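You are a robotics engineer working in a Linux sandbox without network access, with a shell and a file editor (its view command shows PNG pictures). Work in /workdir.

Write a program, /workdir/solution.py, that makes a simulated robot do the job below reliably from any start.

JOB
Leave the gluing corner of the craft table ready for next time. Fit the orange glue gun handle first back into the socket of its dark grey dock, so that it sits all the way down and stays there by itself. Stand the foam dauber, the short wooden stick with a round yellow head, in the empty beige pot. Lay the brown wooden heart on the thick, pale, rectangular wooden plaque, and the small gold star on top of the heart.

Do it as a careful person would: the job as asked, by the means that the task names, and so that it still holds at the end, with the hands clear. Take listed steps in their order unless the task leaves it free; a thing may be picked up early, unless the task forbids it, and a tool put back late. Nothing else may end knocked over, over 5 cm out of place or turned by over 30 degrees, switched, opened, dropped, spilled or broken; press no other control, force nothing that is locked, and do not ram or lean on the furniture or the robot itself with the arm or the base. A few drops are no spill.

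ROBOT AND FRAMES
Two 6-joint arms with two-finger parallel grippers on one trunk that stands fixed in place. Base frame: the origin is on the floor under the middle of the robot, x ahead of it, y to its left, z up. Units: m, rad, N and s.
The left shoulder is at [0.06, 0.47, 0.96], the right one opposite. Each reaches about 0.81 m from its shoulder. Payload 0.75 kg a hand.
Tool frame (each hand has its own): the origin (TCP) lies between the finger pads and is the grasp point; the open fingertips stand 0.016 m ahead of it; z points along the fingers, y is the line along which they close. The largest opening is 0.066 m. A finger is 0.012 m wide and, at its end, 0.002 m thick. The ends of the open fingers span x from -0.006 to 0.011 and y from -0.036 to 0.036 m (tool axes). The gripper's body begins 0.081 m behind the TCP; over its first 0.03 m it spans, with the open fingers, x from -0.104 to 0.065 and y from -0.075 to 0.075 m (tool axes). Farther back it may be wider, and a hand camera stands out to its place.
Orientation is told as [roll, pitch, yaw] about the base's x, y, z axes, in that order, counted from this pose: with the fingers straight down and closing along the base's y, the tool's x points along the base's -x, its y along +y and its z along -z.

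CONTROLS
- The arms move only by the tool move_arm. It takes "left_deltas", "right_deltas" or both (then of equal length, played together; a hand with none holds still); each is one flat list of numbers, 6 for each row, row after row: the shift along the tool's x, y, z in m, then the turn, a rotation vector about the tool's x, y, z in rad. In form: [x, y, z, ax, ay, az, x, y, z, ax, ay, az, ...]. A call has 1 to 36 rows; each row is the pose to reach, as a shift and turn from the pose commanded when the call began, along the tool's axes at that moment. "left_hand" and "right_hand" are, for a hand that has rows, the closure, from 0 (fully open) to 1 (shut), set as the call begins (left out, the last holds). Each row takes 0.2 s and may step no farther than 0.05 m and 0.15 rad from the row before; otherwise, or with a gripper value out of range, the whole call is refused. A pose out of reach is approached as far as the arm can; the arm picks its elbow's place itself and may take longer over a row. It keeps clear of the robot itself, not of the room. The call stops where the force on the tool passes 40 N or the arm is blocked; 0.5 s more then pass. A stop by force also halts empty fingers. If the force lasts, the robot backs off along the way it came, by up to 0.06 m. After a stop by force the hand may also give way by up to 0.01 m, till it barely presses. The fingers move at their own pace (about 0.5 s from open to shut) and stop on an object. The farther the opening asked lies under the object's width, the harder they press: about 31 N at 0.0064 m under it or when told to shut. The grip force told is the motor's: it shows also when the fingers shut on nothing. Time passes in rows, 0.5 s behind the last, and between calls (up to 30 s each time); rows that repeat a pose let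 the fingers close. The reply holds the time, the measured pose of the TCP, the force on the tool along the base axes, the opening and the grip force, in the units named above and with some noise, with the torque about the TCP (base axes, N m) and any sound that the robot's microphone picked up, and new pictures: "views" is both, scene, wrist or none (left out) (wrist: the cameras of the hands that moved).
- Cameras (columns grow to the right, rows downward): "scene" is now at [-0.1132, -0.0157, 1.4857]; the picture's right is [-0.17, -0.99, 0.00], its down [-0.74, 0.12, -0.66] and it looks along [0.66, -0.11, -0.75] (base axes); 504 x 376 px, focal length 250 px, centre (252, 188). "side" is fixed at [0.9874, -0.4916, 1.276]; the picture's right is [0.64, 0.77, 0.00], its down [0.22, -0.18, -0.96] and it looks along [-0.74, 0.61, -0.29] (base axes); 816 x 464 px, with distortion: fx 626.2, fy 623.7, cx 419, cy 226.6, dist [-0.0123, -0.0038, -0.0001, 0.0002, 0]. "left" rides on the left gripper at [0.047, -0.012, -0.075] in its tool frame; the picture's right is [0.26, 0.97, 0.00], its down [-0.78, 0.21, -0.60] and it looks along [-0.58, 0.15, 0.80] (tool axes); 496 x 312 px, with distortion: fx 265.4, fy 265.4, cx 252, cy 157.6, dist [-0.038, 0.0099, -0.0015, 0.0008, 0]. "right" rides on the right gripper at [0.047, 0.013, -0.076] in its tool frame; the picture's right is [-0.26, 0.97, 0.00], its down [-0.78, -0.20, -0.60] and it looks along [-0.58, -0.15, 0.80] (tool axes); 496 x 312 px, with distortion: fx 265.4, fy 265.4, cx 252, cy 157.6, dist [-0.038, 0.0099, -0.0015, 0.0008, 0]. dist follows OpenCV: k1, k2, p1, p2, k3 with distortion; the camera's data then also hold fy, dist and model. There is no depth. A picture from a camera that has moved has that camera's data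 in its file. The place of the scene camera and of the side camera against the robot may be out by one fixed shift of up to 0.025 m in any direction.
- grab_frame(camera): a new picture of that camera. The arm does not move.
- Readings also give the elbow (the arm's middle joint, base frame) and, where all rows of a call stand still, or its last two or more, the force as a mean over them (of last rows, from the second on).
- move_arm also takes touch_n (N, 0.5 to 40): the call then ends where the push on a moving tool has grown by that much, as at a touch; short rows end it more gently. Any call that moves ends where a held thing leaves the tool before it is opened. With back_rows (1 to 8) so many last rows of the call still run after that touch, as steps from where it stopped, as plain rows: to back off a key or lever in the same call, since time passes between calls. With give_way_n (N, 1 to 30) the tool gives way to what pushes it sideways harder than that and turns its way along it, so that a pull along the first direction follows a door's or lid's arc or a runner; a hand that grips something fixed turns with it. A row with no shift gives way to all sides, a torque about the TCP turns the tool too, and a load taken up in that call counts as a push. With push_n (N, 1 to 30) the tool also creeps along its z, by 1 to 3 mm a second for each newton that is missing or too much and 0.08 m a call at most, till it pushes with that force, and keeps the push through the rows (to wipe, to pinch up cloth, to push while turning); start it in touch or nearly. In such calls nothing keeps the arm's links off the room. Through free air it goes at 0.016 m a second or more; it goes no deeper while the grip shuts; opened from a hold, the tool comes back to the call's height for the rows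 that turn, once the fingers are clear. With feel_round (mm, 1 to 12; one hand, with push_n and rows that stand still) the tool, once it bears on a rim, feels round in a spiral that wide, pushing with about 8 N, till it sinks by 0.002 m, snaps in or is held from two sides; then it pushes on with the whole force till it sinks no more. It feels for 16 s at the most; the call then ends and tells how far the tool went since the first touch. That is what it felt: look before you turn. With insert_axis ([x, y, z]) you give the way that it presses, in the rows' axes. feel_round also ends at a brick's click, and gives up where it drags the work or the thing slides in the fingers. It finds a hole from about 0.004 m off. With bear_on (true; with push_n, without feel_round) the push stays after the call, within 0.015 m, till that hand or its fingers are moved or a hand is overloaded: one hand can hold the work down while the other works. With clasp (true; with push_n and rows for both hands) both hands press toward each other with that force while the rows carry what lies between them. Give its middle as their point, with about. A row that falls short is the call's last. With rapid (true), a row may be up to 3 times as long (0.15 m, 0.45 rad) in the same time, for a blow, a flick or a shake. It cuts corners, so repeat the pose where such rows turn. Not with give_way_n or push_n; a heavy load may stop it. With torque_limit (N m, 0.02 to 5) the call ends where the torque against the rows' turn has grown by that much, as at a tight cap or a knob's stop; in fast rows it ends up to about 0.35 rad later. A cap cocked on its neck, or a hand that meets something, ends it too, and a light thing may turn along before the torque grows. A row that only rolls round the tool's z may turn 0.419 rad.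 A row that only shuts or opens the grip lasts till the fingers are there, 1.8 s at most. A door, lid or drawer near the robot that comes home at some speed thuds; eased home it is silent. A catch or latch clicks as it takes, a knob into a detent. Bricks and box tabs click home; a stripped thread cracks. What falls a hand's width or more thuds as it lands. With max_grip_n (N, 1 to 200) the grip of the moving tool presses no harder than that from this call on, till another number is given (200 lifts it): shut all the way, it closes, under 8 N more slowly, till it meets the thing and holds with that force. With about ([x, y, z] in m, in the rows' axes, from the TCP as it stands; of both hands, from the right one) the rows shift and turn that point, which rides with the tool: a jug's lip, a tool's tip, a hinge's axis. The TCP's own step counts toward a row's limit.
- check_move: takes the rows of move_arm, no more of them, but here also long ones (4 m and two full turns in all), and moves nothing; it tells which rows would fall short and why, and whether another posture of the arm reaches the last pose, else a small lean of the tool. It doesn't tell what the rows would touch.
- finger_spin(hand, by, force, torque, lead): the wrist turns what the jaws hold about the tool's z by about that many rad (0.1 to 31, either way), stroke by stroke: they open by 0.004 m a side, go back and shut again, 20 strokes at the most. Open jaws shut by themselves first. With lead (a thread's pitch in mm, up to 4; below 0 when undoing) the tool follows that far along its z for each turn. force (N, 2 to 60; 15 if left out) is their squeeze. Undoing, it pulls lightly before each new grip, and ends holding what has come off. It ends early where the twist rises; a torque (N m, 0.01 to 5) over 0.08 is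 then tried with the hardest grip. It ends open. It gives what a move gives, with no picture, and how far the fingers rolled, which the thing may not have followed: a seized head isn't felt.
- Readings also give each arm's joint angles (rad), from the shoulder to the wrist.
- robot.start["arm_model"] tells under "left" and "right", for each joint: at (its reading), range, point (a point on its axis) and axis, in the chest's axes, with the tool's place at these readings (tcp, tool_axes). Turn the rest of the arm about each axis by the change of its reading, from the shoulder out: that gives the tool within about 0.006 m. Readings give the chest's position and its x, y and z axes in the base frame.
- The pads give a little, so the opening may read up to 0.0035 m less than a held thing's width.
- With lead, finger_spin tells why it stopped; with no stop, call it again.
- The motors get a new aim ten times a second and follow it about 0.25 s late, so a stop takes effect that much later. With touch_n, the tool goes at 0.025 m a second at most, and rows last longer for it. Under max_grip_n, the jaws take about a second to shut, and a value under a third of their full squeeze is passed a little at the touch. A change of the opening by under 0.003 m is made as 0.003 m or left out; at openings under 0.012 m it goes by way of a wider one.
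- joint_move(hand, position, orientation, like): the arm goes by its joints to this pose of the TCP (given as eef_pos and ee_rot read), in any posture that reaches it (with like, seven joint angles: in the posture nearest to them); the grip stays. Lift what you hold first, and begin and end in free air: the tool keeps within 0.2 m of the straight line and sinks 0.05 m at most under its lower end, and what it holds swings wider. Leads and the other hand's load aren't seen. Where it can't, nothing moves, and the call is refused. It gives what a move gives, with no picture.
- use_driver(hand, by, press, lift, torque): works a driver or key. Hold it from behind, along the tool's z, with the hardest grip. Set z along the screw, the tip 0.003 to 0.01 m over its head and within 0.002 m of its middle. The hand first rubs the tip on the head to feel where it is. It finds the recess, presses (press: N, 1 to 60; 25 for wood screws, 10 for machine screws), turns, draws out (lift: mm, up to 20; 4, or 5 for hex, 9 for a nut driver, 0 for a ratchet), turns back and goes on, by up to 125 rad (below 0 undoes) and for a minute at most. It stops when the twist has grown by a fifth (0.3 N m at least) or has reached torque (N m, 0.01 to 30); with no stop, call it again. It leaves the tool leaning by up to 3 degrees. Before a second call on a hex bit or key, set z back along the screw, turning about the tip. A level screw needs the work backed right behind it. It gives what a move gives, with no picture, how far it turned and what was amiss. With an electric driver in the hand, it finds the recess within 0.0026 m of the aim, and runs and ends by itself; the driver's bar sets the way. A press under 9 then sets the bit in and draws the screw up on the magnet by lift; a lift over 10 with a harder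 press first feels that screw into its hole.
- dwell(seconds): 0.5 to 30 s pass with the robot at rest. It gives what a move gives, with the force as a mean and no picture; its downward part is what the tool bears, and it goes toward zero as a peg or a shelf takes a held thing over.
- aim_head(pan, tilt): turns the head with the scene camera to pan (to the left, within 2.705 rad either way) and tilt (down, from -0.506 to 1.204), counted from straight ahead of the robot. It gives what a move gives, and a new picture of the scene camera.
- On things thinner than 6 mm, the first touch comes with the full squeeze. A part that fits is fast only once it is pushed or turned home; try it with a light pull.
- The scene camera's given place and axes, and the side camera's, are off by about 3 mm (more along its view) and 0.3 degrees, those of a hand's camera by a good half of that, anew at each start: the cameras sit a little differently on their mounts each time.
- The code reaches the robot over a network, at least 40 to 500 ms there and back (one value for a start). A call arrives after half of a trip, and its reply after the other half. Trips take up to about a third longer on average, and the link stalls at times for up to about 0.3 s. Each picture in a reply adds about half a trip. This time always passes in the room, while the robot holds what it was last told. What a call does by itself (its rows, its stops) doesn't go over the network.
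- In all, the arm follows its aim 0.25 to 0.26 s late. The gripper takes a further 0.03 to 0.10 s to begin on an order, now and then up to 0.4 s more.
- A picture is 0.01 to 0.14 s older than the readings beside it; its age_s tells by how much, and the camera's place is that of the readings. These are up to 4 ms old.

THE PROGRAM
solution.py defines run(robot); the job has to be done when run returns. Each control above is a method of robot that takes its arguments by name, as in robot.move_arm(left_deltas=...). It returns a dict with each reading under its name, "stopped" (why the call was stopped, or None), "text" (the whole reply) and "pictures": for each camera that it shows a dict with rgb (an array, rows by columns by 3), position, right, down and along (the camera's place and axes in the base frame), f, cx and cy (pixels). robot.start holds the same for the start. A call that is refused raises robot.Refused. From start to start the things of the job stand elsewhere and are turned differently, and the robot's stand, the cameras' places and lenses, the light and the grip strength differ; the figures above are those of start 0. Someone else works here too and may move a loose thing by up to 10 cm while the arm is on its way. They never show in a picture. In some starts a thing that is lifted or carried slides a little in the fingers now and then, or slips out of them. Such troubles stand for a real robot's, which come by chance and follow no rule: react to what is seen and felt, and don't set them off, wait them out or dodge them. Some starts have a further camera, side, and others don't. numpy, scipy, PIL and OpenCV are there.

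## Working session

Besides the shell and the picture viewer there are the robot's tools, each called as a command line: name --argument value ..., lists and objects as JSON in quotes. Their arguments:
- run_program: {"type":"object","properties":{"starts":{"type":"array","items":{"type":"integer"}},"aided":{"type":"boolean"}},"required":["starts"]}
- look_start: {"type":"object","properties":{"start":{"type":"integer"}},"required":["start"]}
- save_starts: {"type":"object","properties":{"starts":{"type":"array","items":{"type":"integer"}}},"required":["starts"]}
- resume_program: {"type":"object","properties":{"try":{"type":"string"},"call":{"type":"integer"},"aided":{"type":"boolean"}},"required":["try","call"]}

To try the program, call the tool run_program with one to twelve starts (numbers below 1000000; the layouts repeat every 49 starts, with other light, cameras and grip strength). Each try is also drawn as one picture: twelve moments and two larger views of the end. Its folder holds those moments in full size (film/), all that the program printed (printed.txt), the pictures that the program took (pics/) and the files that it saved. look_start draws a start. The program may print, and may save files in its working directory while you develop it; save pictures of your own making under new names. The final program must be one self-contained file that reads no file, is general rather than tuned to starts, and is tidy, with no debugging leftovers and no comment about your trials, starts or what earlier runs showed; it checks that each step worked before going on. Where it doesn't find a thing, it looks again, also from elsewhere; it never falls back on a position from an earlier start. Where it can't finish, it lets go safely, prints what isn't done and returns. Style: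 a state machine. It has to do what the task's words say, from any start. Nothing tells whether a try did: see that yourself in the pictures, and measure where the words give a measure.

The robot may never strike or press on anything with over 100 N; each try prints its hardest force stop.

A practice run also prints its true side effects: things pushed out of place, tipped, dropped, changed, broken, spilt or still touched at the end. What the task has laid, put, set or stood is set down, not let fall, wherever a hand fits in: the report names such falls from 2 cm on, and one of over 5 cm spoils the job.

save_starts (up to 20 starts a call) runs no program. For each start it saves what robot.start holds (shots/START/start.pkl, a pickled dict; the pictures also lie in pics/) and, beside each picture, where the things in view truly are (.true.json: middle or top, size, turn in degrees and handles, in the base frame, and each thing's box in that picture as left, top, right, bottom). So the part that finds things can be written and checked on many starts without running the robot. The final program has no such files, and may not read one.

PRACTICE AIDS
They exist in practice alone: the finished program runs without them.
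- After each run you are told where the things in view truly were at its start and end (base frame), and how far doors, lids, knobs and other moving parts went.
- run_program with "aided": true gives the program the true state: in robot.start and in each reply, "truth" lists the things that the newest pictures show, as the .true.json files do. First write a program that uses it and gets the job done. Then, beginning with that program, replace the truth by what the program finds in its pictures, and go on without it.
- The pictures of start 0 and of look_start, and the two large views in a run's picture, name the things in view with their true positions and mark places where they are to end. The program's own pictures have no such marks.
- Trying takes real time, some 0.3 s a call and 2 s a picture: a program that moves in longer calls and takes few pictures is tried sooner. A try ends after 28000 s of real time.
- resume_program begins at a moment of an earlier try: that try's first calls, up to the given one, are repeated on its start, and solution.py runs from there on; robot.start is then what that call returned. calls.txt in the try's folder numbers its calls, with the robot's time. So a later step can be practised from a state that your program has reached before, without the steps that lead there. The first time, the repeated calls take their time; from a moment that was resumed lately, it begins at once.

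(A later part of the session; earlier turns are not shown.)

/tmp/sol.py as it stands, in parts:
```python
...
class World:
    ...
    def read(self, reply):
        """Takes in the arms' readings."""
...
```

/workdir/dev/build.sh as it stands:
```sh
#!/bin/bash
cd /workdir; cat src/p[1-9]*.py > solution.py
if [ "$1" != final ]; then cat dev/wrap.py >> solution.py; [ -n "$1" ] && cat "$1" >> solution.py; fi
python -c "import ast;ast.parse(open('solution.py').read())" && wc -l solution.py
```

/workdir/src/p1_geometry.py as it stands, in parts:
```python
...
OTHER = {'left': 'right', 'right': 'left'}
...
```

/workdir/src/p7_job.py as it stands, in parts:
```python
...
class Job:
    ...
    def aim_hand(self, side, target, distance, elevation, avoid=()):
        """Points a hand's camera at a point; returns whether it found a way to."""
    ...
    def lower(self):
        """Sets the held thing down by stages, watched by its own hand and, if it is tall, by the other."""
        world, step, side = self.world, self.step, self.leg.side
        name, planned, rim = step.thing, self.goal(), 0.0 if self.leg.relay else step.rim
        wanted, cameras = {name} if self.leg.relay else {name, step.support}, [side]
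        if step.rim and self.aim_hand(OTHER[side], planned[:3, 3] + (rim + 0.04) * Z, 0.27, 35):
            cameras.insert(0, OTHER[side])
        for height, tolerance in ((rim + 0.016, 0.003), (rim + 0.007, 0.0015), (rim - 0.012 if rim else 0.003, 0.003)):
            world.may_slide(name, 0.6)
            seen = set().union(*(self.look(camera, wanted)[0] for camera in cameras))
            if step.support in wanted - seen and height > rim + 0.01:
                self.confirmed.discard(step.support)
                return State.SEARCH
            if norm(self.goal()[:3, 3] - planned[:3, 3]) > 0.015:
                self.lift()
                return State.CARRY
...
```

```bash
cd /workdir; cat src/p5_planning.py; cat dev/wrap.py dev/fake.py dev/lib.py dev/draw.py
```

```text
# ---------------------------------------------------------------------------------- planning

# In the dock's frame: the rest of the table, with its tall tools, and the dock's cord.
KEEP_OUT = Solids([corners((-0.6, -1.0, 0), (0.36, -0.33, 0.25)), corners((-0.5, -0.1, 0), (-0.08, 0.1, 0.11))], 1.0)
STAND_OFF = 0.07

# One carry: a hand, its grasp, the poses in which the thing may end, and whether that is only a stop on the way.
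Leg = namedtuple('Leg', 'side grasp goals relay')


class Clutter:
    """What one arm, and the thing that it holds, must keep clear of."""

    def __init__(self, world, side, without=(), other_parked=False, loaded=True):
        self.side = side
        self.held = [(SHAPES[name].solids, world.in_hand(name)) for name in world.holder
                     if loaded and world.holder[name] == side]
        self.points = np.vstack([apply(T, SHAPES[name].solids.points) for name, T in world.things(without).items()] + [-Z])
        other = arm_parts(OTHER[side], PARKED, OPEN) if other_parked else world.arm(OTHER[side], with_load=True)
        self.other_arm = cKDTree(np.vstack([apply(T, body.points) for body, T in other]))
        self.into_dock = inv(world.thing('dock')) if 'dock' in world.known else None

    def parts(self, q, opening):
        parts = arm_parts(self.side, q, opening)
        return parts + [(body, parts[2][1] @ in_hand) for body, in_hand in self.held]

    def height(self, q, opening):
        """How high the hand and its load are above the table."""
        return min(apply(T, body.corners)[:, 2].min() for body, T in self.parts(q, opening)[2:]) - TABLE

    def gap(self, q, opening, floor):
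        """The least clearance at joint angles q; floor is the height from which it counts for fingers and load."""
        gaps = []
        for (body, T), height in zip(self.parts(q, opening), (0.03, 0.08, max(floor, 0.015), floor, floor, floor)):
            points = apply(T, body.points[::3])
            near = self.points[norm(self.points - points.mean(0), axis=1) < 0.22]
            gaps += [body.gap((near - T[:3, 3]) @ T[:3, :3]), apply(T, body.corners)[:, 2].min() - TABLE - height,
                     self.other_arm.query(points[::2], distance_upper_bound=0.1)[0].min() - 0.035]
            if self.into_dock is not None:
                gaps.append(KEEP_OUT.gap(apply(self.into_dock, points)))
        return min(gaps)

    def gap_at(self, tool, opening, floor=-1.0):
        return self.gap(joint_angles(self.side, tool), opening, floor)


def backed_off(tool, distance):
    """Tool poses moved back and up, in the plane between the fingers."""
    up = Z - tool[..., :3, 1] * tool[..., 2:3, 1]
    out = tool.copy()
    out[..., :3, 3] += distance * unit(up - tool[..., :3, 2])
    return out


def reach_cost(side, tool, rise, slack=0.0):
    """The strain of working at tool poses: there, lifted, and backed off."""
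    return (strain(side, tool, slack) + 0.3 * strain(side, shift(rise * Z) @ tool, slack + 0.03)
            + 0.2 * strain(side, backed_off(tool, STAND_OFF), slack + 0.03))


def swing_cost(side, start, end):
    """The cost of rolling the wrist between two tool poses; a long roll would tip the load."""
    roll = np.abs(joint_angles(side, start)[..., 5] - joint_angles(side, end)[..., 5])
    return np.where(roll < 2.4, 0.15 * roll ** 2, np.inf)


def goal_poses(step, support):
    """The poses in which the step's thing may end; the gun's nozzle belongs over the drip pad."""
    yaws = [0] if step.thing == 'gun' else range(0, 360, 10)
    return np.array([support @ shift(step.seat) @ turn(yaw * DEG * Z) for yaw in yaws])


def lowest_first(costs, count):
    """The indices of the lowest finite costs."""
    order = np.argsort(costs, axis=None)[:count]
    return [np.unravel_index(k, costs.shape) for k in order if np.isfinite(costs.flat[k])]


class CarryPlanner:
    """Chooses hand and grasp for a step, with a stop for a new grasp where one carry can't do it."""

    def __init__(self, world, step):
        self.world, self.step, self.name, self.grasps = world, step, step.thing, GRASPS[step.thing]
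        self.clutter = {side: Clutter(world, side, step[:2], other_parked=True, loaded=False) for side in SIDES}
        self.support, self.rise = world.thing(step.support), step.rim + HOVER
        self.support_points = apply(self.support, SHAPES[step.support].solids.points)

    def crowding(self, side, thing, tool, opening, least=0.005):
        """The cost of having little room round the hand at a thing's place; infinite if it would touch."""
        lowest = min(apply(T, FINGER_BODY.corners)[:, 2].min() for T in finger_poses(tool, opening))
        if lowest < TABLE - 0.002:
            return np.inf
        gap = 1.0
        own = apply(thing, SHAPES[self.name].solids.points)
        for pose in (tool, backed_off(tool, 0.012), backed_off(tool, 0.035), backed_off(tool, STAND_OFF)):
            parts = [(FINGER_BODY, T) for T in finger_poses(pose, opening)] + [(HAND_BODY, pose)]
            rests_on = self.support_points[self.support_points[:, 2] > thing[2, 3] + 0.003]
            gap = min(gap, self.clutter[side].gap_at(pose, opening),
                      *(body.gap(apply(inv(T), rests_on)) + 0.003 for body, T in parts))
            if gap < least or min(body.gap(apply(inv(T), own)) for body, T in parts) < 0.001:
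                return np.inf
        return (max(0.025 - gap, 0) / 0.011) ** 2

    def best_end(self, side, grasp, poses, opening, start=None, least=0.005, slack=0.0):
        """The cost and the pose of the easiest of several places for a thing that is held in this grasp."""
        costs = reach_cost(side, poses @ grasp, self.rise, slack)
        if start is not None:
            costs += swing_cost(side, start, poses @ grasp)
        best = (np.inf, None)
        for k in lowest_first(costs, 14):
            if costs[k] < best[0]:
                best = cheaper(best, (costs[k] + self.crowding(side, poses[k], poses[k] @ grasp, opening, least), poses[k]))
        return best

    def plan(self, shunned=()):
        """The next leg, or None; shunned lists hands and grasps that have failed."""
        now, goals = self.world.thing(self.name), goal_poses(self.step, self.support)
        costs = {side: self.grasps.costs.copy() for side in SIDES}
        for side, grasp in shunned:
            costs[side] += 2.0 * (norm(self.grasps.poses[:, :3, :3] - grasp[:3, :3], axis=(1, 2)) < 0.5)
        best = (np.inf, None)
        picks, places = now @ self.grasps.poses, goals[:, None] @ self.grasps.poses
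        for side in SIDES:
            pick = costs[side] + reach_cost(side, picks, self.rise)
            place = (reach_cost(side, places, self.rise) + swing_cost(side, picks, places)).min(0)
            for k, in lowest_first(pick + place, 120):
                if pick[k] + place[k] < best[0]:
                    grasp = self.grasps.poses[k]
                    cost = pick[k] + self.crowding(side, now, picks[k], self.grasps.opening)
                    if cost < best[0]:
                        cost += self.best_end(side, grasp, goals, self.grasps.release, picks[k])[0]
                    best = cheaper(best, (cost, Leg(side, grasp, goals, False)))
        if best[0] > 6:
            best = cheaper(best, self.plan_relay(now, goals, costs))
        self.cost = best[0]
        return best[1]

    def free_stops(self):
        """Upright poses on the bare table that leave the thing some room."""
        points, shape = np.vstack([self.clutter['left'].points, self.support_points]), SHAPES[self.name]
        yaws = np.array([turn(yaw * DEG * Z) for yaw in range(0, 360, 15)])
        stops = []
        for spot in self.world.bare_spots(self.name):
            near = points[norm(points[:, :2] - spot[:2], axis=1) < shape.extent + 0.03]
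            stops += [T for T in shift(spot) @ yaws if shape.solids.gap((near - T[:3, 3]) @ T[:3, :3]) > 0.015]
        return np.array(stops).reshape(-1, 4, 4)

    def best_stop(self, side, grasp, origin):
        """A place on the table for a held thing that can't go on in this grasp; failing that, where it came from."""
        stop = self.best_end(side, grasp, self.free_stops(), self.grasps.release, self.world.tool(side))[1]
        return origin if stop is None else stop

    def half_relay(self, ends, opening, costs, stops):
        """Hands and grasps that work at one of the ends, and a table of their costs with each of the stops."""
        options, table = [], []
        for side in SIDES:
            bound = costs[side] + reach_cost(side, ends[:, None] @ self.grasps.poses, self.rise).min(0)
            tried = ((k, *self.best_end(side, self.grasps.poses[k], ends, opening)) for k, in lowest_first(bound, 400))
            for k, cost, end in itertools.islice((option for option in tried if option[1] < np.inf), 40):
                grasp = self.grasps.poses[k]
                swing = swing_cost(side, end @ grasp, stops @ grasp) if len(ends) == 1 else 0
                options.append((side, grasp))
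                table.append(costs[side][k] + cost + reach_cost(side, stops @ grasp, HOVER) + swing)
        return options, np.array(table + [np.full(len(stops), np.inf)])

    def plan_relay(self, now, goals, costs):
        """The cost of two legs by way of a stop on the table, and the first of them."""
        stops, best = self.free_stops(), (np.inf, None)
        halves = (self.half_relay(now[None], self.grasps.opening, costs, stops),
                  self.half_relay(goals, self.grasps.release, costs, stops))
        bound = sum(table.min(0) for _, table in halves)
        for s, in lowest_first(bound, 100):
            if bound[s] >= best[0]:
                break
            chosen = [cheaper(*((table[k, s] + self.crowding(options[k][0], stops[s], stops[s] @ options[k][1],
                                                              self.grasps.opening), options[k])
                                for k, in lowest_first(table[:, s], 4))) for options, table in halves]
            turned = np.array([stops[s] @ turn(yaw * DEG * Z) for yaw in (0, -5, 5)])
            best = cheaper(best, (chosen[0][0] + chosen[1][0], Leg(*chosen[0][1], turned, True)))
        return best


def joint_path(vias, step):
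    """Joint angles along straight pieces between the vias, no more than step apart."""
    pieces = [np.linspace(a, b, int(norm((b - a) * [1, 1, 0.7, 0.4, 0.4, 0.3]) / step) + 2)[1:]
              for a, b in zip(vias, vias[1:])]
    return np.vstack(pieces)


def find_route(clutter, start, goal, opening):
    """A free way between two postures, as a list of vias: straight, over the top, or round about."""
    floor = min(0.03 if clutter.held else 0.16, clutter.height(start, opening), clutter.height(goal, opening)) - 0.025
    need = min(0.022, clutter.gap(start, opening, floor) - 0.003, clutter.gap(goal, opening, floor) - 0.003)
    lift, draw = np.array([0, -1, 0, 0, 0.5, 0]), np.array([0, -1, 1, 0, 0, 0])
    ways = [[]]
    for a in (0.06, 0.12, 0.2, 0.3, 0.45, 0.6):
        for up in (lift, (lift + draw) / 2, draw):
            ways += [[(start + goal) / 2 + a * up], [start + a * up, goal + a * up]]
    chance = np.random.default_rng(0)
    for _ in range(40):
        ways.append([q + chance.uniform(0, 0.5) * lift + chance.normal(0, 0.15, 6) for q in (start, goal)])
    for way in ways:
        path = joint_path([start, *way, goal], 0.035)
        easy = all(np.isfinite(strain(clutter.side, tool_pose(clutter.side, q), 0.12)) for q in way)
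        if easy and all(clutter.gap(q, opening, floor) >= need for q in np.vstack([path[2::5], path])):
            return [start, *way, goal]
    return None


def viewpoints(world, side, target, distance, elevation, avoid=()):
    """Tool poses that give this hand's camera a free view of the target, the best first.

    Views along the directions in avoid come late.
    """
    rolls = np.array([turn(roll * DEG * Z) @ turn(-5 * DEG * X) for roll in range(0, 360, 20)])
    cameras, costs = [], []
    for scale, rise, heading in itertools.product((0.85, 1, 1.2, 1.45), range(20, 90, 10), range(0, 360, 15)):
        outward = turn(heading * DEG * Z) @ turn((90 + rise) * DEG * Y)
        cameras.append(shift(target) @ outward @ shift(-scale * distance * Z) @ rolls)
        again = sum(10 * max(outward[:3, 2] @ direction - 0.7, 0) for direction in avoid)
        costs.append((math.log(scale) / 0.25) ** 2 + ((rise - elevation) / 20) ** 2 + again)
    cameras = np.concatenate(cameras)
    tools = cameras @ inv(world.mount[side])
    travel = norm(joint_angles(side, tools) - world.joints(side), axis=1)
    costs = np.repeat(costs, len(rolls)) + strain(side, tools) + 0.4 * travel
    clutter = Clutter(world, side)
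    screens = [(SHAPES[name].solids, T) for name, T in world.things().items()] + world.arm(OTHER[side])
    screens = [(body, inv(T)) for body, T in screens if body.gap(apply(inv(T), target[None])) > 0.02]
    aims = target + np.vstack([0.02 * circle(Z, 4), 0 * Z])
    for k, in lowest_first(costs, 400):
        eye = cameras[k][:3, 3]
        hidden = np.any([body.hides(apply(T, eye), apply(T, aims)) for body, T in screens], axis=0)
        if hidden.sum() <= 1 and clutter.gap_at(tools[k], OPEN, floor=0.06) > 0.035:
            yield tools[k]



# ======================= development wrapper (not part of the final program) =======================
import faulthandler, pickle, time, sys, builtins, traceback
faulthandler.dump_traceback_later(1500, exit=True)
np.set_printoptions(precision=1, suppress=True, linewidth=220)
_LOG = open('log.txt', 'w', buffering=1); _EV = []; _N = [0]; _T0 = time.time(); _JOB = []
def _log(*a): builtins.print(*a, file=_LOG)
def print(*a): _log('PRINT', *a); builtins.print(*a)
_call = Driver.call
def _c(self, control, **k):
    _N[0] += 1
    if _N[0] > 900: raise SystemExit('too many calls')
    r = _call(self, control, **k); _EV.append(('call', _N[0], control, k, {a: b for a, b in r.items() if a != 'pictures'}))
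    if control == 'grab_frame': _EV.append(('pic', _N[0], r['pictures']))
    if r.get('stopped'): _log('  STOPPED', r['stopped'])
    return r
Driver.call = _c
_follow = Driver.follow
def _f(self, side, path, pace, **o):
    q0 = self.world.q[side].copy()
    try: _follow(self, side, path, pace, **o)
    finally:
        r = [e for e in _EV if e[0] == 'call'][-1][4]; q = self.world.q[side]; d = difference(tool_pose(side, q), tool_pose(side, path[-1]))
        _EV.append(('follow', _N[0], side, q0, np.array(path), q.copy(), self.aim[side].copy(), self.heading[side].copy()))
        _log('  %3d t%.0f %s to' % (_N[0], r['time'], side[0]), self.world.tool(side)[:3, 3] * 1000, 'err', d[:3] * 1000, '%.1fdeg' % (norm(d[3:]) / DEG), 'F', np.round(r[side + '_contact_force']).astype(int), 'w %.1f' % (r[side + '_grip_width'] * 1000))
Driver.follow = _f
_sf = Driver.set_fingers
def _s(self, side, opening, force=200):
    try: _sf(self, side, opening, force)
    finally:
        r = [e for e in _EV if e[0] == 'call'][-1][4]; _log('  %3d fingers %s -> %.1f force %s' % (_N[0], side, r[side + '_grip_width'] * 1000, r[side + '_finger_force']))
Driver.set_fingers = _s
_see = World.see
def _w(self, view, wanted, fallen=()):
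    def snap(): return {a: copy.deepcopy(b) for a, b in vars(self).items() if a != 'overview'}
    before = snap(); old = {n: self.thing(n) for n in self.known}; t = time.time(); seen = _see(self, view, wanted, fallen)
    _EV.append(('see', _N[0], view.camera, set(wanted), set(fallen), before, snap(), set(seen))); o = ''
    for n in SHAPES:
        if n not in self.known: continue
        e = self.evidence(view, n)
        if e.share > .1 or n in wanted:
            d = difference(self.thing(n), old[n]) if n in old else None
            o += ' |%s%s %d %d %d%s' % (n[:3].upper() if n in wanted else n[:3], '' if n in seen else '?', *(np.array(e) * 99), ' new %s' % (self.thing(n)[:3, 3] * 1000) if d is None else ' d%.1f,%.1f' % (norm(d[:3]) * 1000, norm(d[3:]) / DEG))
    _log('  %3d SEE %s %.1fs%s' % (_N[0], view.camera, time.time() - t, o))
    return seen
World.see = _w
for _st in State:
    def _mk(fn, nm):
        def g(self):
            _log('%s (%.0fs) %s' % (nm, time.time() - _T0, self.step.thing if self.step else ''))
            r = fn(self)
            if nm == 'PLAN' and r is State.REACH:
                T = self.world.thing(self.step.thing) @ self.leg.grasp
                _log('  leg', self.step.thing, self.leg.side, 'relay' if self.leg.relay else '', 'tilt %.0f' % (math.acos(-T[2, 2]) / DEG), 'at', self.leg.grasp[:3, 3] * 1000, 'roll %.0f' % (math.asin(T[2, 1]) / DEG), 'q', joint_angles(self.leg.side, T).round(2).tolist())
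            return r
        return g
    setattr(Job, _st.name.lower(), _mk(getattr(Job, _st.name.lower()), _st.name))
def run(robot):
    job = Job(robot); _EV.append(('start', 0, robot.start))
    try:
        if ONLY: ONLY(job)
        else: job.run()
    except BaseException:
        _log(traceback.format_exc()); raise
    finally:
        for n in job.world.base:
            T = job.world.thing(n); _log('END', n, T[:3, 3] * 1000, 'yaw %.0f tilt %.1f' % (math.atan2(T[1, 0], T[0, 0]) / DEG, math.acos(min(T[2, 2], 1)) / DEG))
        pickle.dump(_EV, open('ev.pkl', 'wb')); builtins.print('calls', _N[0], 'real %.0fs' % (time.time() - _T0))
ONLY = None
# kinematic dry run with perfect sight
import sys,os; sys.path.insert(0,'/workdir/dev')
from lib import load,np,pickle,time
os.makedirs('/tmp/fake',exist_ok=True); os.chdir('/tmp/fake'); sys.path.insert(0,'/workdir')
import solution as S
from solution import *
class Robot:
    class Refused(Exception): pass
    def __init__(s,n):
        s.start,s.W=load(n); s.st={k:v for k,v in s.start.items() if k!='pictures'}; s.T={h:read_pose(s.st,h) for h in SIDES}; s.held={}; s.st['text']=''; s.rows=0
    def aim_head(s,**k): return dict(s.st)
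    def grab_frame(s,camera):
        p=dict(s.start['pictures'][camera])
        if camera!='scene':
            C=s.T[camera]@J.world.mount[camera]; p.update(position=C[:3,3],right=C[:3,0],down=C[:3,1],along=C[:3,2])
        return dict(s.st,pictures={camera:p})
    def move_arm(s,**k):
        for h in SIDES:
            if h+'_deltas' not in k: continue
            d=np.reshape(k[h+'_deltas'],(-1,6)); assert len(d)<=36; e=np.diff(np.vstack([np.zeros(6),d]),axis=0); s.rows+=len(d)
            assert norm(e[:,:3],axis=1).max()<.05 and norm(e[:,3:],axis=1).max()<.15,e
            s.st['time']+=.2*len(d)+.5
            s.T[h]=s.T[h]@nudge(IDENTITY,d[-1]); T=s.T[h]
            s.st[h+'_eef_pos']=T[:3,3]; s.st[h+'_ee_rot']=Rotation.from_matrix((T@FINGERS_DOWN)[:3,:3]).as_euler('xyz')
            if h in s.held: s.W[s.held[h][0]]=T@s.held[h][1]
            if h+'_hand' in k:
                w=OPEN*(1-k[h+'_hand']); s.held.pop(h,None)
                if w==0: n=J.step.thing; w=np.mean(GRASPS[n].widths); s.held[h]=(n,inv(T)@s.W[n])
                s.st[h+'_grip_width']=w
        return dict(s.st)
def see(self,view,wanted,fallen=()):
    self.prepare(view); seen=set()
    for n in SHAPES:
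        if n not in self.known and view.camera=='scene': self.put(n,R.W[n],NEWLY_FOUND)
    for n in self.known:
        if self.outline(view,n)[2]>.15: seen.add(n)
    if view.camera=='scene': self.overview=view
    return seen
S._see=see; S.FRICTION[:]=0
def bare(s,name):
    G=grid(*WORK_AREA,.025)+TABLE*Z; L=apply(inv(s.thing('dock')),G)
    return list(G[(L[:,1]<.25)&(L[:,1]>-.1)&(L[:,0]<.29)&(L[:,0]>-.03)])
World.bare_spots=bare
for n in map(int,sys.argv[1:]):
    R=Robot(n); J=Job(R); S._N[0]=0; t=time.time(); S._log('=====',n); J.run(); print(n,'calls',S._N[0],'pics',sum(e[0]=='pic' for e in S._EV),'robot %.0fs cpu %.0fs'%(R.st['time'],time.time()-t)); S._EV.clear()
import sys,pickle,json,glob,os,time,types
sys.dont_write_bytecode=True
def source(upto=9): return ''.join(open(f).read() for f in sorted(glob.glob('/workdir/src/p[1-%d]*.py'%upto)))
open('/tmp/sol.py','w').write(source()); sys.path.insert(0,'/tmp')
import sol; from sol import *
np.set_printoptions(precision=3,suppress=True,linewidth=200)
NAMES={'gun':'glue gun','dock':'glue dock','dauber':'foam dauber','pot':'stir stick pot','heart':'wooden heart','plaque':'pine plaque','star':'star charm'}
def truth_poses(things):
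    T={t['name']:t for t in things}; o={}
    for k,n in NAMES.items():
        if n not in T: continue
        t=T[n]; c=np.array(t.get('centre',t.get('top'))); a=math.radians(t['yaw']); z=t['foot_top_z'][0] if k!='dock' else .86
        if k in('gun','dock'): a-=math.pi/2
        o[k]=shift(np.r_[c[:2],z])@turn(a*Z)@shift({'gun':-.0065*X,'star':-.0015*Y}.get(k,0*X))
    return o
def load(s):
    d=pickle.load(open(f'/workdir/shots/{s}/start.pkl','rb')); th=[]
    for f in glob.glob(f'/workdir/shots/{s}/pics/*.true.json'): th+=json.load(open(f))['things']
    return d,truth_poses(th)
from lib import *
def draw(w,v,sc=2,names=None,text=''):
    im=cv2.resize(v.rgb.astype(np.uint8)[...,::-1],None,fx=sc,fy=sc,interpolation=cv2.INTER_CUBIC)
    for c in cv2.findContours(cv2.resize(v.blocked,None,fx=sc,fy=sc,interpolation=0),cv2.RETR_LIST,cv2.CHAIN_APPROX_SIMPLE)[0]: cv2.polylines(im,[c],True,(255,0,255),1)
    for k in names or w.known:
        P=w.outline(v,k)[0]
        for u in v.project(apply(w.thing(k),P)): cv2.circle(im,tuple(np.round((u+.5)*sc-.5).astype(int).tolist()),1 if sc>1.6 else 0,(0,255,0) if sc>1.6 else (255,0,0),-1)
    cv2.putText(im,text,(4,16),0,.5,(255,255,255),3); cv2.putText(im,text,(4,16),0,.5,(0,0,0),1)
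    return im
def montage(ims,cols,path):
    h=max(i.shape[0] for i in ims); w=max(i.shape[1] for i in ims)
    ims=[np.pad(i,((0,h-i.shape[0]),(0,w-i.shape[1]),(0,0))) for i in ims]; ims+=[ims[0]*0]*(-len(ims)%cols)
    cv2.imwrite(path,np.vstack([np.hstack(ims[i:i+cols]) for i in range(0,len(ims),cols)]))
def err(name,T,Tt):
    d=difference(T,Tt); sy=SHAPES[name].symmetry; a=np.degrees(np.arctan2(*(Tt[:3,:3].T@T[:3,0])[1::-1]))
    a=0 if not sy else (a+180/sy)%(360/sy)-180/sy
    return np.r_[d[:3]*1000,a]
```

```bash
cd /workdir; dev/build.sh; timeout 400 python dev/fake.py 1 2>&1 | tail -5; grep -n "" /tmp/fake/log.txt | sed -n '/leg heart/,$p' | head -50 | cut -c1-220
```

```text
1818 solution.py
Not done: the heart on the plaque; the star on the heart.
1 calls 162 pics 62 robot 240s cpu 19s
121:  leg heart right  tilt 0 at [23.6 21.  17.5] roll 0 q [1.04, 0.69, 1.14, 0.0, 1.31, -2.47]
122:REACH (14s) heart
123:  103 t141 l to [ 304.6  470.  1195.8] err [-0. -0.  0.] 0.0deg F [0 0 1] w 66.0
124:  105 t148 r to [ 327.9  -17.1 1012.5] err [-0. -0.  0.] 0.0deg F [ 0 -1  0] w 66.0
125:  106 SEE right 0.0s |HEA 45 15 0 d0.0,0.0 |pla 26 8 12 d0.0,0.0
126:  107 t150 r to [327.9 -17.1 942.5] err [0. 0. 0.] 0.0deg F [ 0 -1  0] w 66.0
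127:  108 SEE right 0.0s |HEA 53 20 0 d0.0,0.0 |pla? 11 44 0 d0.0,0.0
128:  109 t152 r to [327.9 -17.1 905.5] err [-0.  0.  0.] 0.0deg F [ 0 -1  0] w 66.0
129:  110 SEE right 0.0s |HEA 56 29 0 d0.0,0.0
130:  111 t154 r to [327.9 -17.1 885.5] err [ 0. -0. -0.] 0.0deg F [ 0 -1  0] w 66.0
131:  112 t155 r to [327.9 -17.1 877.5] err [-0.  0.  0.] 0.0deg F [ 0 -1  0] w 66.0
132:GRIP (14s) heart
133:  113 fingers right -> 44.0 force 0.1
134:  114 t159 r to [327.9 -17.1 917.5] err [ 0.  0. -0.] 0.0deg F [ 0 -1  0] w 44.0
135:CARRY (14s) heart
136:  115 SEE right 0.0s |HEA 40 47 0 d0.0,0.0 |pla? 13 23 59 d0.0,0.0
137:  116 t161 r to [ 341.9 -142.3  917.5] err [ 0. -0.  0.] 0.0deg F [ 0 -1  0] w 44.0
138:LOWER (14s) heart
139:  117 SEE right 0.0s |HEA 40 27 0 d0.0,0.0 |PLA? 14 6 59 d0.0,0.0
140:SEARCH (14s) heart
141:  118 t165 l to [ 331.2   25.5 1009.7] err [ 0.  0. -0.] 0.0deg F [0 0 1] w 66.0
142:  119 SEE left 0.0s |hea 20 16 89 d0.0,0.0 |PLA 69 12 48 d0.0,0.0
143:CARRY (15s) heart
144:  120 t169 l to [ 304.6  470.  1195.8] err [-0. -0.  0.] 0.0deg F [0 0 1] w 66.0
145:  121 SEE right 0.0s |HEA 40 27 0 d0.0,0.0 |pla? 14 6 59 d0.0,0.0
146:  122 t171 r to [ 341.9 -142.3  917.5] err [-0. -0.  0.] 0.0deg F [ 0 -1  0] w 44.0
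147:LOWER (15s) heart
148:  123 SEE right 0.0s |HEA 40 27 0 d0.0,0.0 |PLA? 14 6 59 d0.0,0.0
149:SEARCH (15s) heart
150:  124 t175 l to [ 331.2   25.5 1009.7] err [ 0.  0. -0.] 0.0deg F [0 0 1] w 66.0
151:  125 SEE left 0.0s |hea 20 16 89 d0.0,0.0 |PLA 69 12 48 d0.0,0.0
152:CARRY (16s) heart
153:  126 t179 l to [ 304.6  470.  1195.8] err [-0. -0.  0.] 0.0deg F [0 0 1] w 66.0
154:  127 SEE right 0.0s |HEA 40 27 0 d0.0,0.0 |pla? 14 6 59 d0.0,0.0
155:  128 t180 r to [ 341.9 -142.3  917.5] err [-0. -0.  0.] 0.0deg F [ 0 -1  0] w 44.0
156:LOWER (16s) heart
157:  129 SEE right 0.0s |HEA 40 27 0 d0.0,0.0 |PLA? 14 6 59 d0.0,0.0
158:SEARCH (16s) heart
159:  130 t184 l to [ 331.2   25.5 1009.7] err [ 0.  0. -0.] 0.0deg F [0 0 1] w 66.0
160:  131 SEE left 0.0s |hea 20 16 89 d0.0,0.0 |PLA 69 12 48 d0.0,0.0
161:CARRY (16s) heart
162:  132 t188 l to [ 304.6  470.  1195.8] err [-0. -0.  0.] 0.0deg F [0 0 1] w 66.0
163:  133 SEE right 0.0s |HEA 40 27 0 d0.0,0.0 |pla? 14 6 59 d0.0,0.0
164:  134 t190 r to [ 341.9 -142.3  917.5] err [-0. -0.  0.] 0.0deg F [ 0 -1  0] w 44.0
165:LOWER (16s) heart
166:  135 SEE right 0.0s |HEA 40 27 0 d0.0,0.0 |PLA? 14 6 59 d0.0,0.0
167:SEARCH (17s) heart
168:  136 t194 l to [ 331.2   25.5 1009.7] err [ 0.  0. -0.] 0.0deg F [0 0 1] w 66.0
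169:  137 SEE left 0.0s |hea 20 16 89 d0.0,0.0 |PLA 69 12 48 d0.0,0.0
170:CARRY (17s) heart
```

```bash
cd /workdir; python - <<'E'
import re
p='src/p7_job.py'; s=open(p).read()
s=s.replace('''        """Sets the held thing down by stages, watched by its own hand and, if it is tall, by the other."""''','''        """Sets the held thing down by stages, watched by its own hand and by the other, or else by the head."""''')
s=s.replace('''        if step.rim and self.aim_hand(OTHER[side], planned[:3, 3] + (rim + 0.04) * Z, 0.27, 35):
            cameras.insert(0, OTHER[side])
''','''        middle, distance = (planned[:3, 3] + (rim + 0.04) * Z, 0.27) if step.rim else (planned[:3, 3], 0.23)
        cameras.insert(0, OTHER[side] if self.aim_hand(OTHER[side], middle, distance, 35) else 'scene')
''')
s=s.replace("wanted, cameras = {name} if self.leg.relay else {name, step.support}, [side]","wanted, cameras = {name} if self.leg.relay else {name, step.support}, [side]")
open(p,'w').write(s)
E
dev/build.sh; timeout 550 python dev/fake.py 1 3 12 26 38 0 2>&1 | tail -15
```

```text
1818 solution.py
The gluing corner is ready.
1 calls 166 pics 64 robot 219s cpu 15s
The gluing corner is ready.
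3 calls 138 pics 53 robot 184s cpu 7s
The gluing corner is ready.
12 calls 138 pics 53 robot 178s cpu 7s
The gluing corner is ready.
26 calls 166 pics 64 robot 221s cpu 11s
The gluing corner is ready.
38 calls 165 pics 64 robot 213s cpu 18s
The gluing corner is ready.
0 calls 166 pics 64 robot 222s cpu 19s
```

run_program --starts '[0]' --aided true

```text
start 0: the program ran to its end; ended at 422 s after 165 calls; force stops 0; side effects: none; picture: runs/006_start0/film.png
truly, at the start (base frame, m): glue gun middle [0.57, -0.103, 0.928], turned -180.0 degrees; glue dock top [0.62, 0.05, 0.876], turned -90.0 degrees; foam dauber middle [0.33, 0.082, 0.91], turned 23.0 degrees; stir stick pot middle [0.412, 0.111, 0.9], turned 36.0 degrees; wooden heart middle [0.395, -0.044, 0.865], turned 73.0 degrees; pine plaque middle [0.413, -0.203, 0.867], turned 166.0 degrees; star charm middle [0.478, -0.115, 0.862], turned -43.0 degrees; gold foil seal middle [0.36, 0.22, 0.874], turned -180.0 degrees; gold foil seal middle [0.42, 0.22, 0.874], turned -180.0 degrees; foil seal rack middle [0.42, 0.22, 0.867], turned -180.0 degrees; glue gun trigger middle [0.57, -0.077, 0.938], turned to -0.0 degrees (shut 0.0, open 15.0); gold foil seal middle [0.48, 0.22, 0.874], turned -180.0 degrees; glue gun dock power switch middle [0.56, 0.091, 0.879], slid to 0.0 (shut 0.0, open 0.012); glue gun dock middle [0.58, 0.05, 0.881], turned -90.0 degrees; seal embosser lever middle [0.39, 0.465, 0.993], turned to -0.0 degrees (shut 0.0, open 55.0); greeting card middle [0.637, 0.185, 0.874], turned -180.0 degrees
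truly, at the end (base frame, m): glue gun middle [0.435, -0.101, 0.93], turned -114.0 degrees; glue dock top [0.62, 0.05, 0.876], turned -90.0 degrees; foam dauber middle [0.367, 0.155, 0.914], turned 22.0 degrees; stir stick pot middle [0.366, 0.155, 0.9], turned 35.0 degrees; wooden heart middle [0.402, -0.071, 0.865], turned 88.0 degrees; pine plaque middle [0.413, -0.203, 0.867], turned 166.0 degrees; star charm middle [0.481, -0.115, 0.862], turned -43.0 degrees; seal embosser lever middle [0.39, 0.465, 0.993], turned to -0.0 degrees (shut 0.0, open 55.0); seal embosser middle [0.39, 0.42, 0.888], turned 0.0 degrees; gold foil seal middle [0.36, 0.22, 0.874], turned -180.0 degrees; gold foil seal middle [0.42, 0.22, 0.874], turned -180.0 degrees; foil seal rack middle [0.42, 0.22, 0.867], turned -180.0 degrees
truly, parts that move: glue gun trigger turns from 0 (shut) to 15 (open) degrees: -0 at the start, -0 to -0 on the way, -0 at the end; glue gun dock power switch slides from 0 (shut) to 12 (open) mm: 0 at the start, 0 to 0 on the way, 0 at the end; seal embosser lever turns from 0 (shut) to 55 (open) degrees: -0 at the start, -0 to -0 on the way, -0 at the end; roller embosser crank turns from 0 (shut) to 360 (open) degrees: 0 at the start, 0 to 0 on the way, 0 at the end
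GRIP: the fingers have shut to 0.000 m, which does not fit the heart
Not done: the glue gun in its dock; the heart on the plaque; the star on the heart.
calls 165 real 645s
```

```bash
cd /workdir; ls runs/006_start0; wc -l runs/006_start0/log.txt; head -90 runs/006_start0/log.txt | cut -c1-230
```

```text
calls.txt
ev.pkl
film
film.png
log.txt
pics
printed.txt
solution.py
216 runs/006_start0/log.txt
SURVEY (0s) 
    1 t4 l to [ 305.8  472.9 1194.4] err [ 1.2  2.9 -1.4] 1.1deg F [12 -2 10] w 66.1
    2 t7 r to [ 305.6 -471.3 1194.2] err [ 1.  -1.3 -1.6] 0.7deg F [13  2  9] w 66.1
    4 SEE scene 13.3s |DOC 96 82 85 new [628.5  53.5 860. ] |GUN 99 76 93 new [ 581.4 -109.1  860. ] |HEA 99 80 99 new [402.5 -43.1 860. ] |POT 96 81 99 new [420.2 114.  860. ] |DAU 99 91 98 new [336.9  84.6 860. ] |PLA 89 72 98 n
    5 t27 l to [ 327.9   70.1 1077.3] err [-8.2 -1.9  0.4] 1.0deg F [-10  15  -7] w 66.1
    6 SEE left 0.3s |doc 97 76 85 d1.8,0.1 |hea 86 71 99 d1.6,1.2 |pot 82 70 99 d1.9,3.0 |dau 99 71 99 d0.9,0.1 |pla 90 49 74 d2.2,1.2 |sta 99 37 99 d1.1,0.7
    7 t32 l to [ 306.6  473.  1194.6] err [ 2.1  2.8 -1. ] 1.3deg F [12 -2 11] w 66.1
    8 t35 r to [ 370.2 -157.3 1077.1] err [-3.6  0.9 -0.3] 1.1deg F [-14 -13  -8] w 66.1
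    9 SEE right 0.4s |doc 93 81 79 d4.5,0.1 |gun 99 82 99 d6.0,1.0 |hea 99 79 99 d4.5,0.4 |dau 39 96 99 d4.0,0.1 |pla 90 44 47 d4.3,0.3 |sta? 96 27 64 d4.4,0.2
   10 t40 r to [ 307.4 -471.1 1195.2] err [ 2.8 -1.  -0.5] 0.9deg F [10  1  8] w 66.1
PLAN (59s) 
  leg gun right relay tilt 38 at [ 12.6   0.6 120. ] roll -24 q [0.55, 0.62, 1.06, 0.32, 0.87, -1.27]
REACH (60s) gun
   12 t46 r to [ 509.  -134.6 1111.9] err [-5.7  3.3 -0.1] 0.6deg F [-12  -9  -6] w 66.1
   13 SEE right 0.2s |doc 68 65 89 d0.1,0.1 |GUN? 25 39 2 d0.2,0.0 |pot 22 64 77 d0.1,0.5 |dau 29 90 99 d0.1,0.2 |pla? 89 43 14 d0.1,0.0 |sta? 99 20 32 d0.1,0.0
   14 t50 r to [ 549.  -112.  1037.2] err [0.8 2.8 0.1] 0.5deg F [-4 -2  2] w 66.1
   15 SEE right 0.2s |doc 32 77 59 d0.4,0.0 |GUN? 36 41 4 d0.3,0.0 |pla 53 53 45 d0.4,0.1 |sta? 92 22 14 d0.4,0.0
   16 t52 r to [ 561.6 -106.2 1003.9] err [-0.9 -1.1 -0.8] 0.3deg F [-16  -8  -2] w 66.1
   17 SEE right 0.1s |doc? 20 57 16 d0.0,0.0 |GUN? 48 48 2 d0.0,0.0 |pla? 23 29 59 d0.0,0.0 |sta? 69 22 0 d0.0,0.0
   18 t55 r to [ 571.3 -100.9  986.7] err [ 0.9 -1.3 -0.4] 0.4deg F [-19 -12  -2] w 66.1
   19 t57 r to [574.  -95.9 985.4] err [0.6 1.6 5.3] 1.0deg F [0 1 5] w 66.1
   20 t59 r to [572.5 -97.2 977. ] err [-0.9  0.3 -3. ] 0.5deg F [-16 -11  -3] w 66.1
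   21 t60 r to [572.3 -97.3 977.5] err [-1.1  0.2 -2.5] 0.5deg F [-4 -2  1] w 66.1
   22 t62 r to [574.7 -97.8 981. ] err [ 1.3 -0.3  1. ] 0.4deg F [-9 -5 -3] w 66.1
GRIP (90s) gun
   23 fingers right -> 36.8 force 30.4
   24 t67 r to [ 575.5  -98.  1010.3] err [  0.5  -0.8 -11. ] 1.0deg F [-10  -5 -12] w 36.8
CARRY (96s) gun
   25 SEE right 0.1s |doc? 30 82 0 d0.0,0.0 |GUN? 33 20 13 d0.0,0.0
   26 t72 r to [ 429.3 -101.9 1028.3] err [1.9 0.  6.3] 1.0deg F [2 3 3] w 36.8
LOWER (105s) gun
   28 t77 l to [391.2  38.1 990.9] err [-10.2  -7.1  -0.2] 1.7deg F [-8  9 -1] w 66.1
   29 SEE left 0.2s |doc 20 88 82 d1.2,0.1 |GUN 75 85 99 d8.7,4.2 |hea 94 62 99 d0.6,0.0
   30 SEE right 0.1s |GUN? 35 80 0 d0.0,0.0
   31 t81 r to [ 426.1 -102.5  998.6] err [-1.1 -0.3  0.2] 0.4deg F [5 1 3] w 36.8
   32 SEE left 0.1s |doc 20 89 99 d0.1,0.0 |GUN 78 89 99 d0.5,0.3 |hea 93 60 99 d0.1,0.1
   33 SEE right 0.2s |GUN? 33 68 0 d0.0,0.0 |pot? 39 41 0 d0.0,0.0
   34 t84 r to [ 426.4 -101.6  989.6] err [-0.6  0.8 -0.1] 0.3deg F [5 2 4] w 36.8
   35 SEE left 0.2s |doc 21 89 99 d0.2,0.0 |GUN 78 84 99 d1.0,0.8 |hea 93 60 99 d0.1,0.1
   36 SEE right 0.2s |GUN? 35 66 0 d0.0,0.0 |pot? 42 37 0 d0.0,0.0
   37 t87 r to [ 426.5 -102.4  986.4] err [-0.4  0.   0.8] 0.2deg F [-18 -10  -6] w 36.8
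   38 t89 r to [ 426.9 -102.1  986.3] err [-0.1  0.3  5.2] 0.3deg F [2 0 9] w 36.8
   39 t91 r to [ 426.  -100.7  985.1] err [-1.   1.7  4. ] 0.7deg F [ 4  3 12] w 36.8
   40 t92 r to [ 424.6 -100.2  984. ] err [-2.3  2.2  2.9] 0.8deg F [-12  -4   7] w 36.8
RELEASE (145s) gun
   41 fingers right -> 65.5 force 0.1
   42 t98 r to [ 433.2 -118.9  996. ] err [  4.5  -3.7 -19.4] 2.1deg F [-1  1 -9] w 65.5
   43 t101 r to [ 440.3 -155.  1104.5] err [0.2 0.1 3.7] 0.7deg F [-18  -8 -12] w 65.5
   44 SEE right 0.1s |GUN? 26 19 49 d0.0,0.0 |pot? 40 54 2 d0.3,0.0 |dau 85 76 50 d0.4,0.0
   45 SEE left 0.1s |doc 19 89 99 d2.6,0.1 |GUN 99 69 50 d5.4,3.0 |hea 93 66 99 d2.4,0.0
PLAN (160s) gun
  leg gun left  tilt 52 at [ 31.9   0.5 116.4] roll 10 q [-1.16, 0.68, 1.08, 0.78, 0.74, 1.85]
REACH (161s) gun
   47 t110 r to [ 301.2 -471.8 1197.9] err [-3.4 -1.7  2.2] 1.4deg F [12  2 10] w 65.5
   49 t116 l to [ 355.4  -49.6 1099.7] err [ -1.   -2.6 -10. ] 1.2deg F [ 1  1 -7] w 66.1
   50 SEE left 1.6s |doc 20 66 72 d0.9,0.2 |GUN? 99 36 44 d0.7,0.3 |hea 99 69 99 d1.2,0.3
   51 t120 l to [ 356.6  -47.6 1110.4] err [ 0.3 -0.7  0.8] 0.3deg F [  9 -22   7] w 66.1
PLAN (188s) gun
SEARCH (188s) gun
   53 t128 l to [ 301.5  473.2 1197.5] err [-3.   3.1  1.9] 1.8deg F [10 -1  9] w 66.1
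   54 t132 r to [ 365.1 -209.  1111.1] err [-4.2  0.9 -1.1] 1.4deg F [-12  -7  -6] w 65.5
   55 SEE right 0.4s |doc 85 80 82 d1.0,0.1 |GUN 99 42 93 d0.9,1.1 |hea 83 73 99 d0.5,0.1 |pot 23 48 98 d0.4,0.4 |dau 78 67 98 d0.2,0.2 |pla? 89 42 6 d0.9,0.1 |sta? 96 25 46 d0.7,0.1
PLAN (206s) gun
  leg gun left  tilt 53 at [ 31.9   0.5 116.4] roll 11 q [-1.16, 0.67, 1.11, 0.81, 0.73, 1.82]
REACH (206s) gun
   56 t136 r to [ 307.3 -470.4 1194.9] err [ 2.7 -0.4 -0.8] 0.7deg F [11  0  9] w 65.5
   58 t145 l to [ 342.9  -52.7 1113.9] err [-12.4  -8.7   4.3] 1.3deg F [-5 20 -8] w 66.1
   59 SEE left 1.2s |doc 21 62 69 d0.1,0.0 |GUN? 99 24 21 d0.0,0.0 |hea 77 70 99 d0.1,0.1
   60 t148 l to [ 353.8  -46.2 1104. ] err [-1.7 -2.2 -5.4] 0.3deg F [  4 -14   2] w 66.1
PLAN (228s) gun
SEARCH (228s) gun
   62 t156 l to [ 302.   474.2 1196.5] err [-2.5  4.1  0.9] 1.7deg F [12 -1 10] w 66.1
   63 t160 r to [ 365.7 -207.8 1113. ] err [-3.3  1.1  0.1] 0.6deg F [-14  -7  -8] w 65.5
   64 SEE right 0.3s |doc 87 77 83 d0.3,0.1 |GUN 99 45 99 d0.3,0.4 |hea 83 74 99 d0.1,0.1 |pot 28 54 99 d0.4,0.4 |dau 94 63 99 d0.3,0.0 |pla? 89 41 16 d0.4,0.0 |sta? 96 31 44 d0.4,0.0
PLAN (245s) gun
  leg gun left  tilt 53 at [ 31.9   0.5 116.4] roll 11 q [-1.16, 0.67, 1.11, 0.82, 0.72, 1.8]
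REACH (245s) gun
   65 t164 r to [ 306.1 -471.  1195.2] err [ 1.5 -0.9 -0.6] 0.7deg F [13  1 10] w 65.5
   67 t172 l to [ 339.7  -51.6 1113.1] err [-15.   -8.4   3.8] 1.3deg F [-4 12 -3] w 66.1
   68 SEE left 1.3s |doc 22 66 69 d0.1,0.0 |GUN? 99 26 17 d0.0,0.0 |hea 74 65 99 d0.1,0.0
   69 t176 l to [ 353.9  -44.7 1109. ] err [-1.1 -1.6 -0.2] 0.3deg F [-2  0  3] w 66.1
PLAN (267s) gun
SEARCH (267s) gun
   71 t184 l to [ 305.   474.1 1194.2] err [ 0.5  4.  -1.4] 1.6deg F [12 -1  9] w 66.1
   72 t187 r to [ 364.6 -208.5 1112.9] err [-4.2  0.1 -0.2] 1.0deg F [-14  -8  -8] w 65.5
   73 SEE right 0.3s |doc 85 80 82 d0.5,0.1 |GUN 99 56 96 d0.2,0.4 |hea 83 75 99 d0.2,0.1 |pot 28 56 95 d0.5,0.3 |dau 88 65 98 d0.4,0.0 |pla? 89 37 15 d0.5,0.1 |sta? 96 22 41 d0.5,0.1
PLAN (283s) gun
  leg gun left  tilt 54 at [ 31.9   0.5 116.4] roll 11 q [-1.16, 0.66, 1.13, 0.84, 0.71, 1.78]
REACH (283s) gun
   74 t192 r to [ 307.3 -471.3 1195.9] err [ 2.7 -1.3  0.2] 0.7deg F [12  1 11] w 65.5
```

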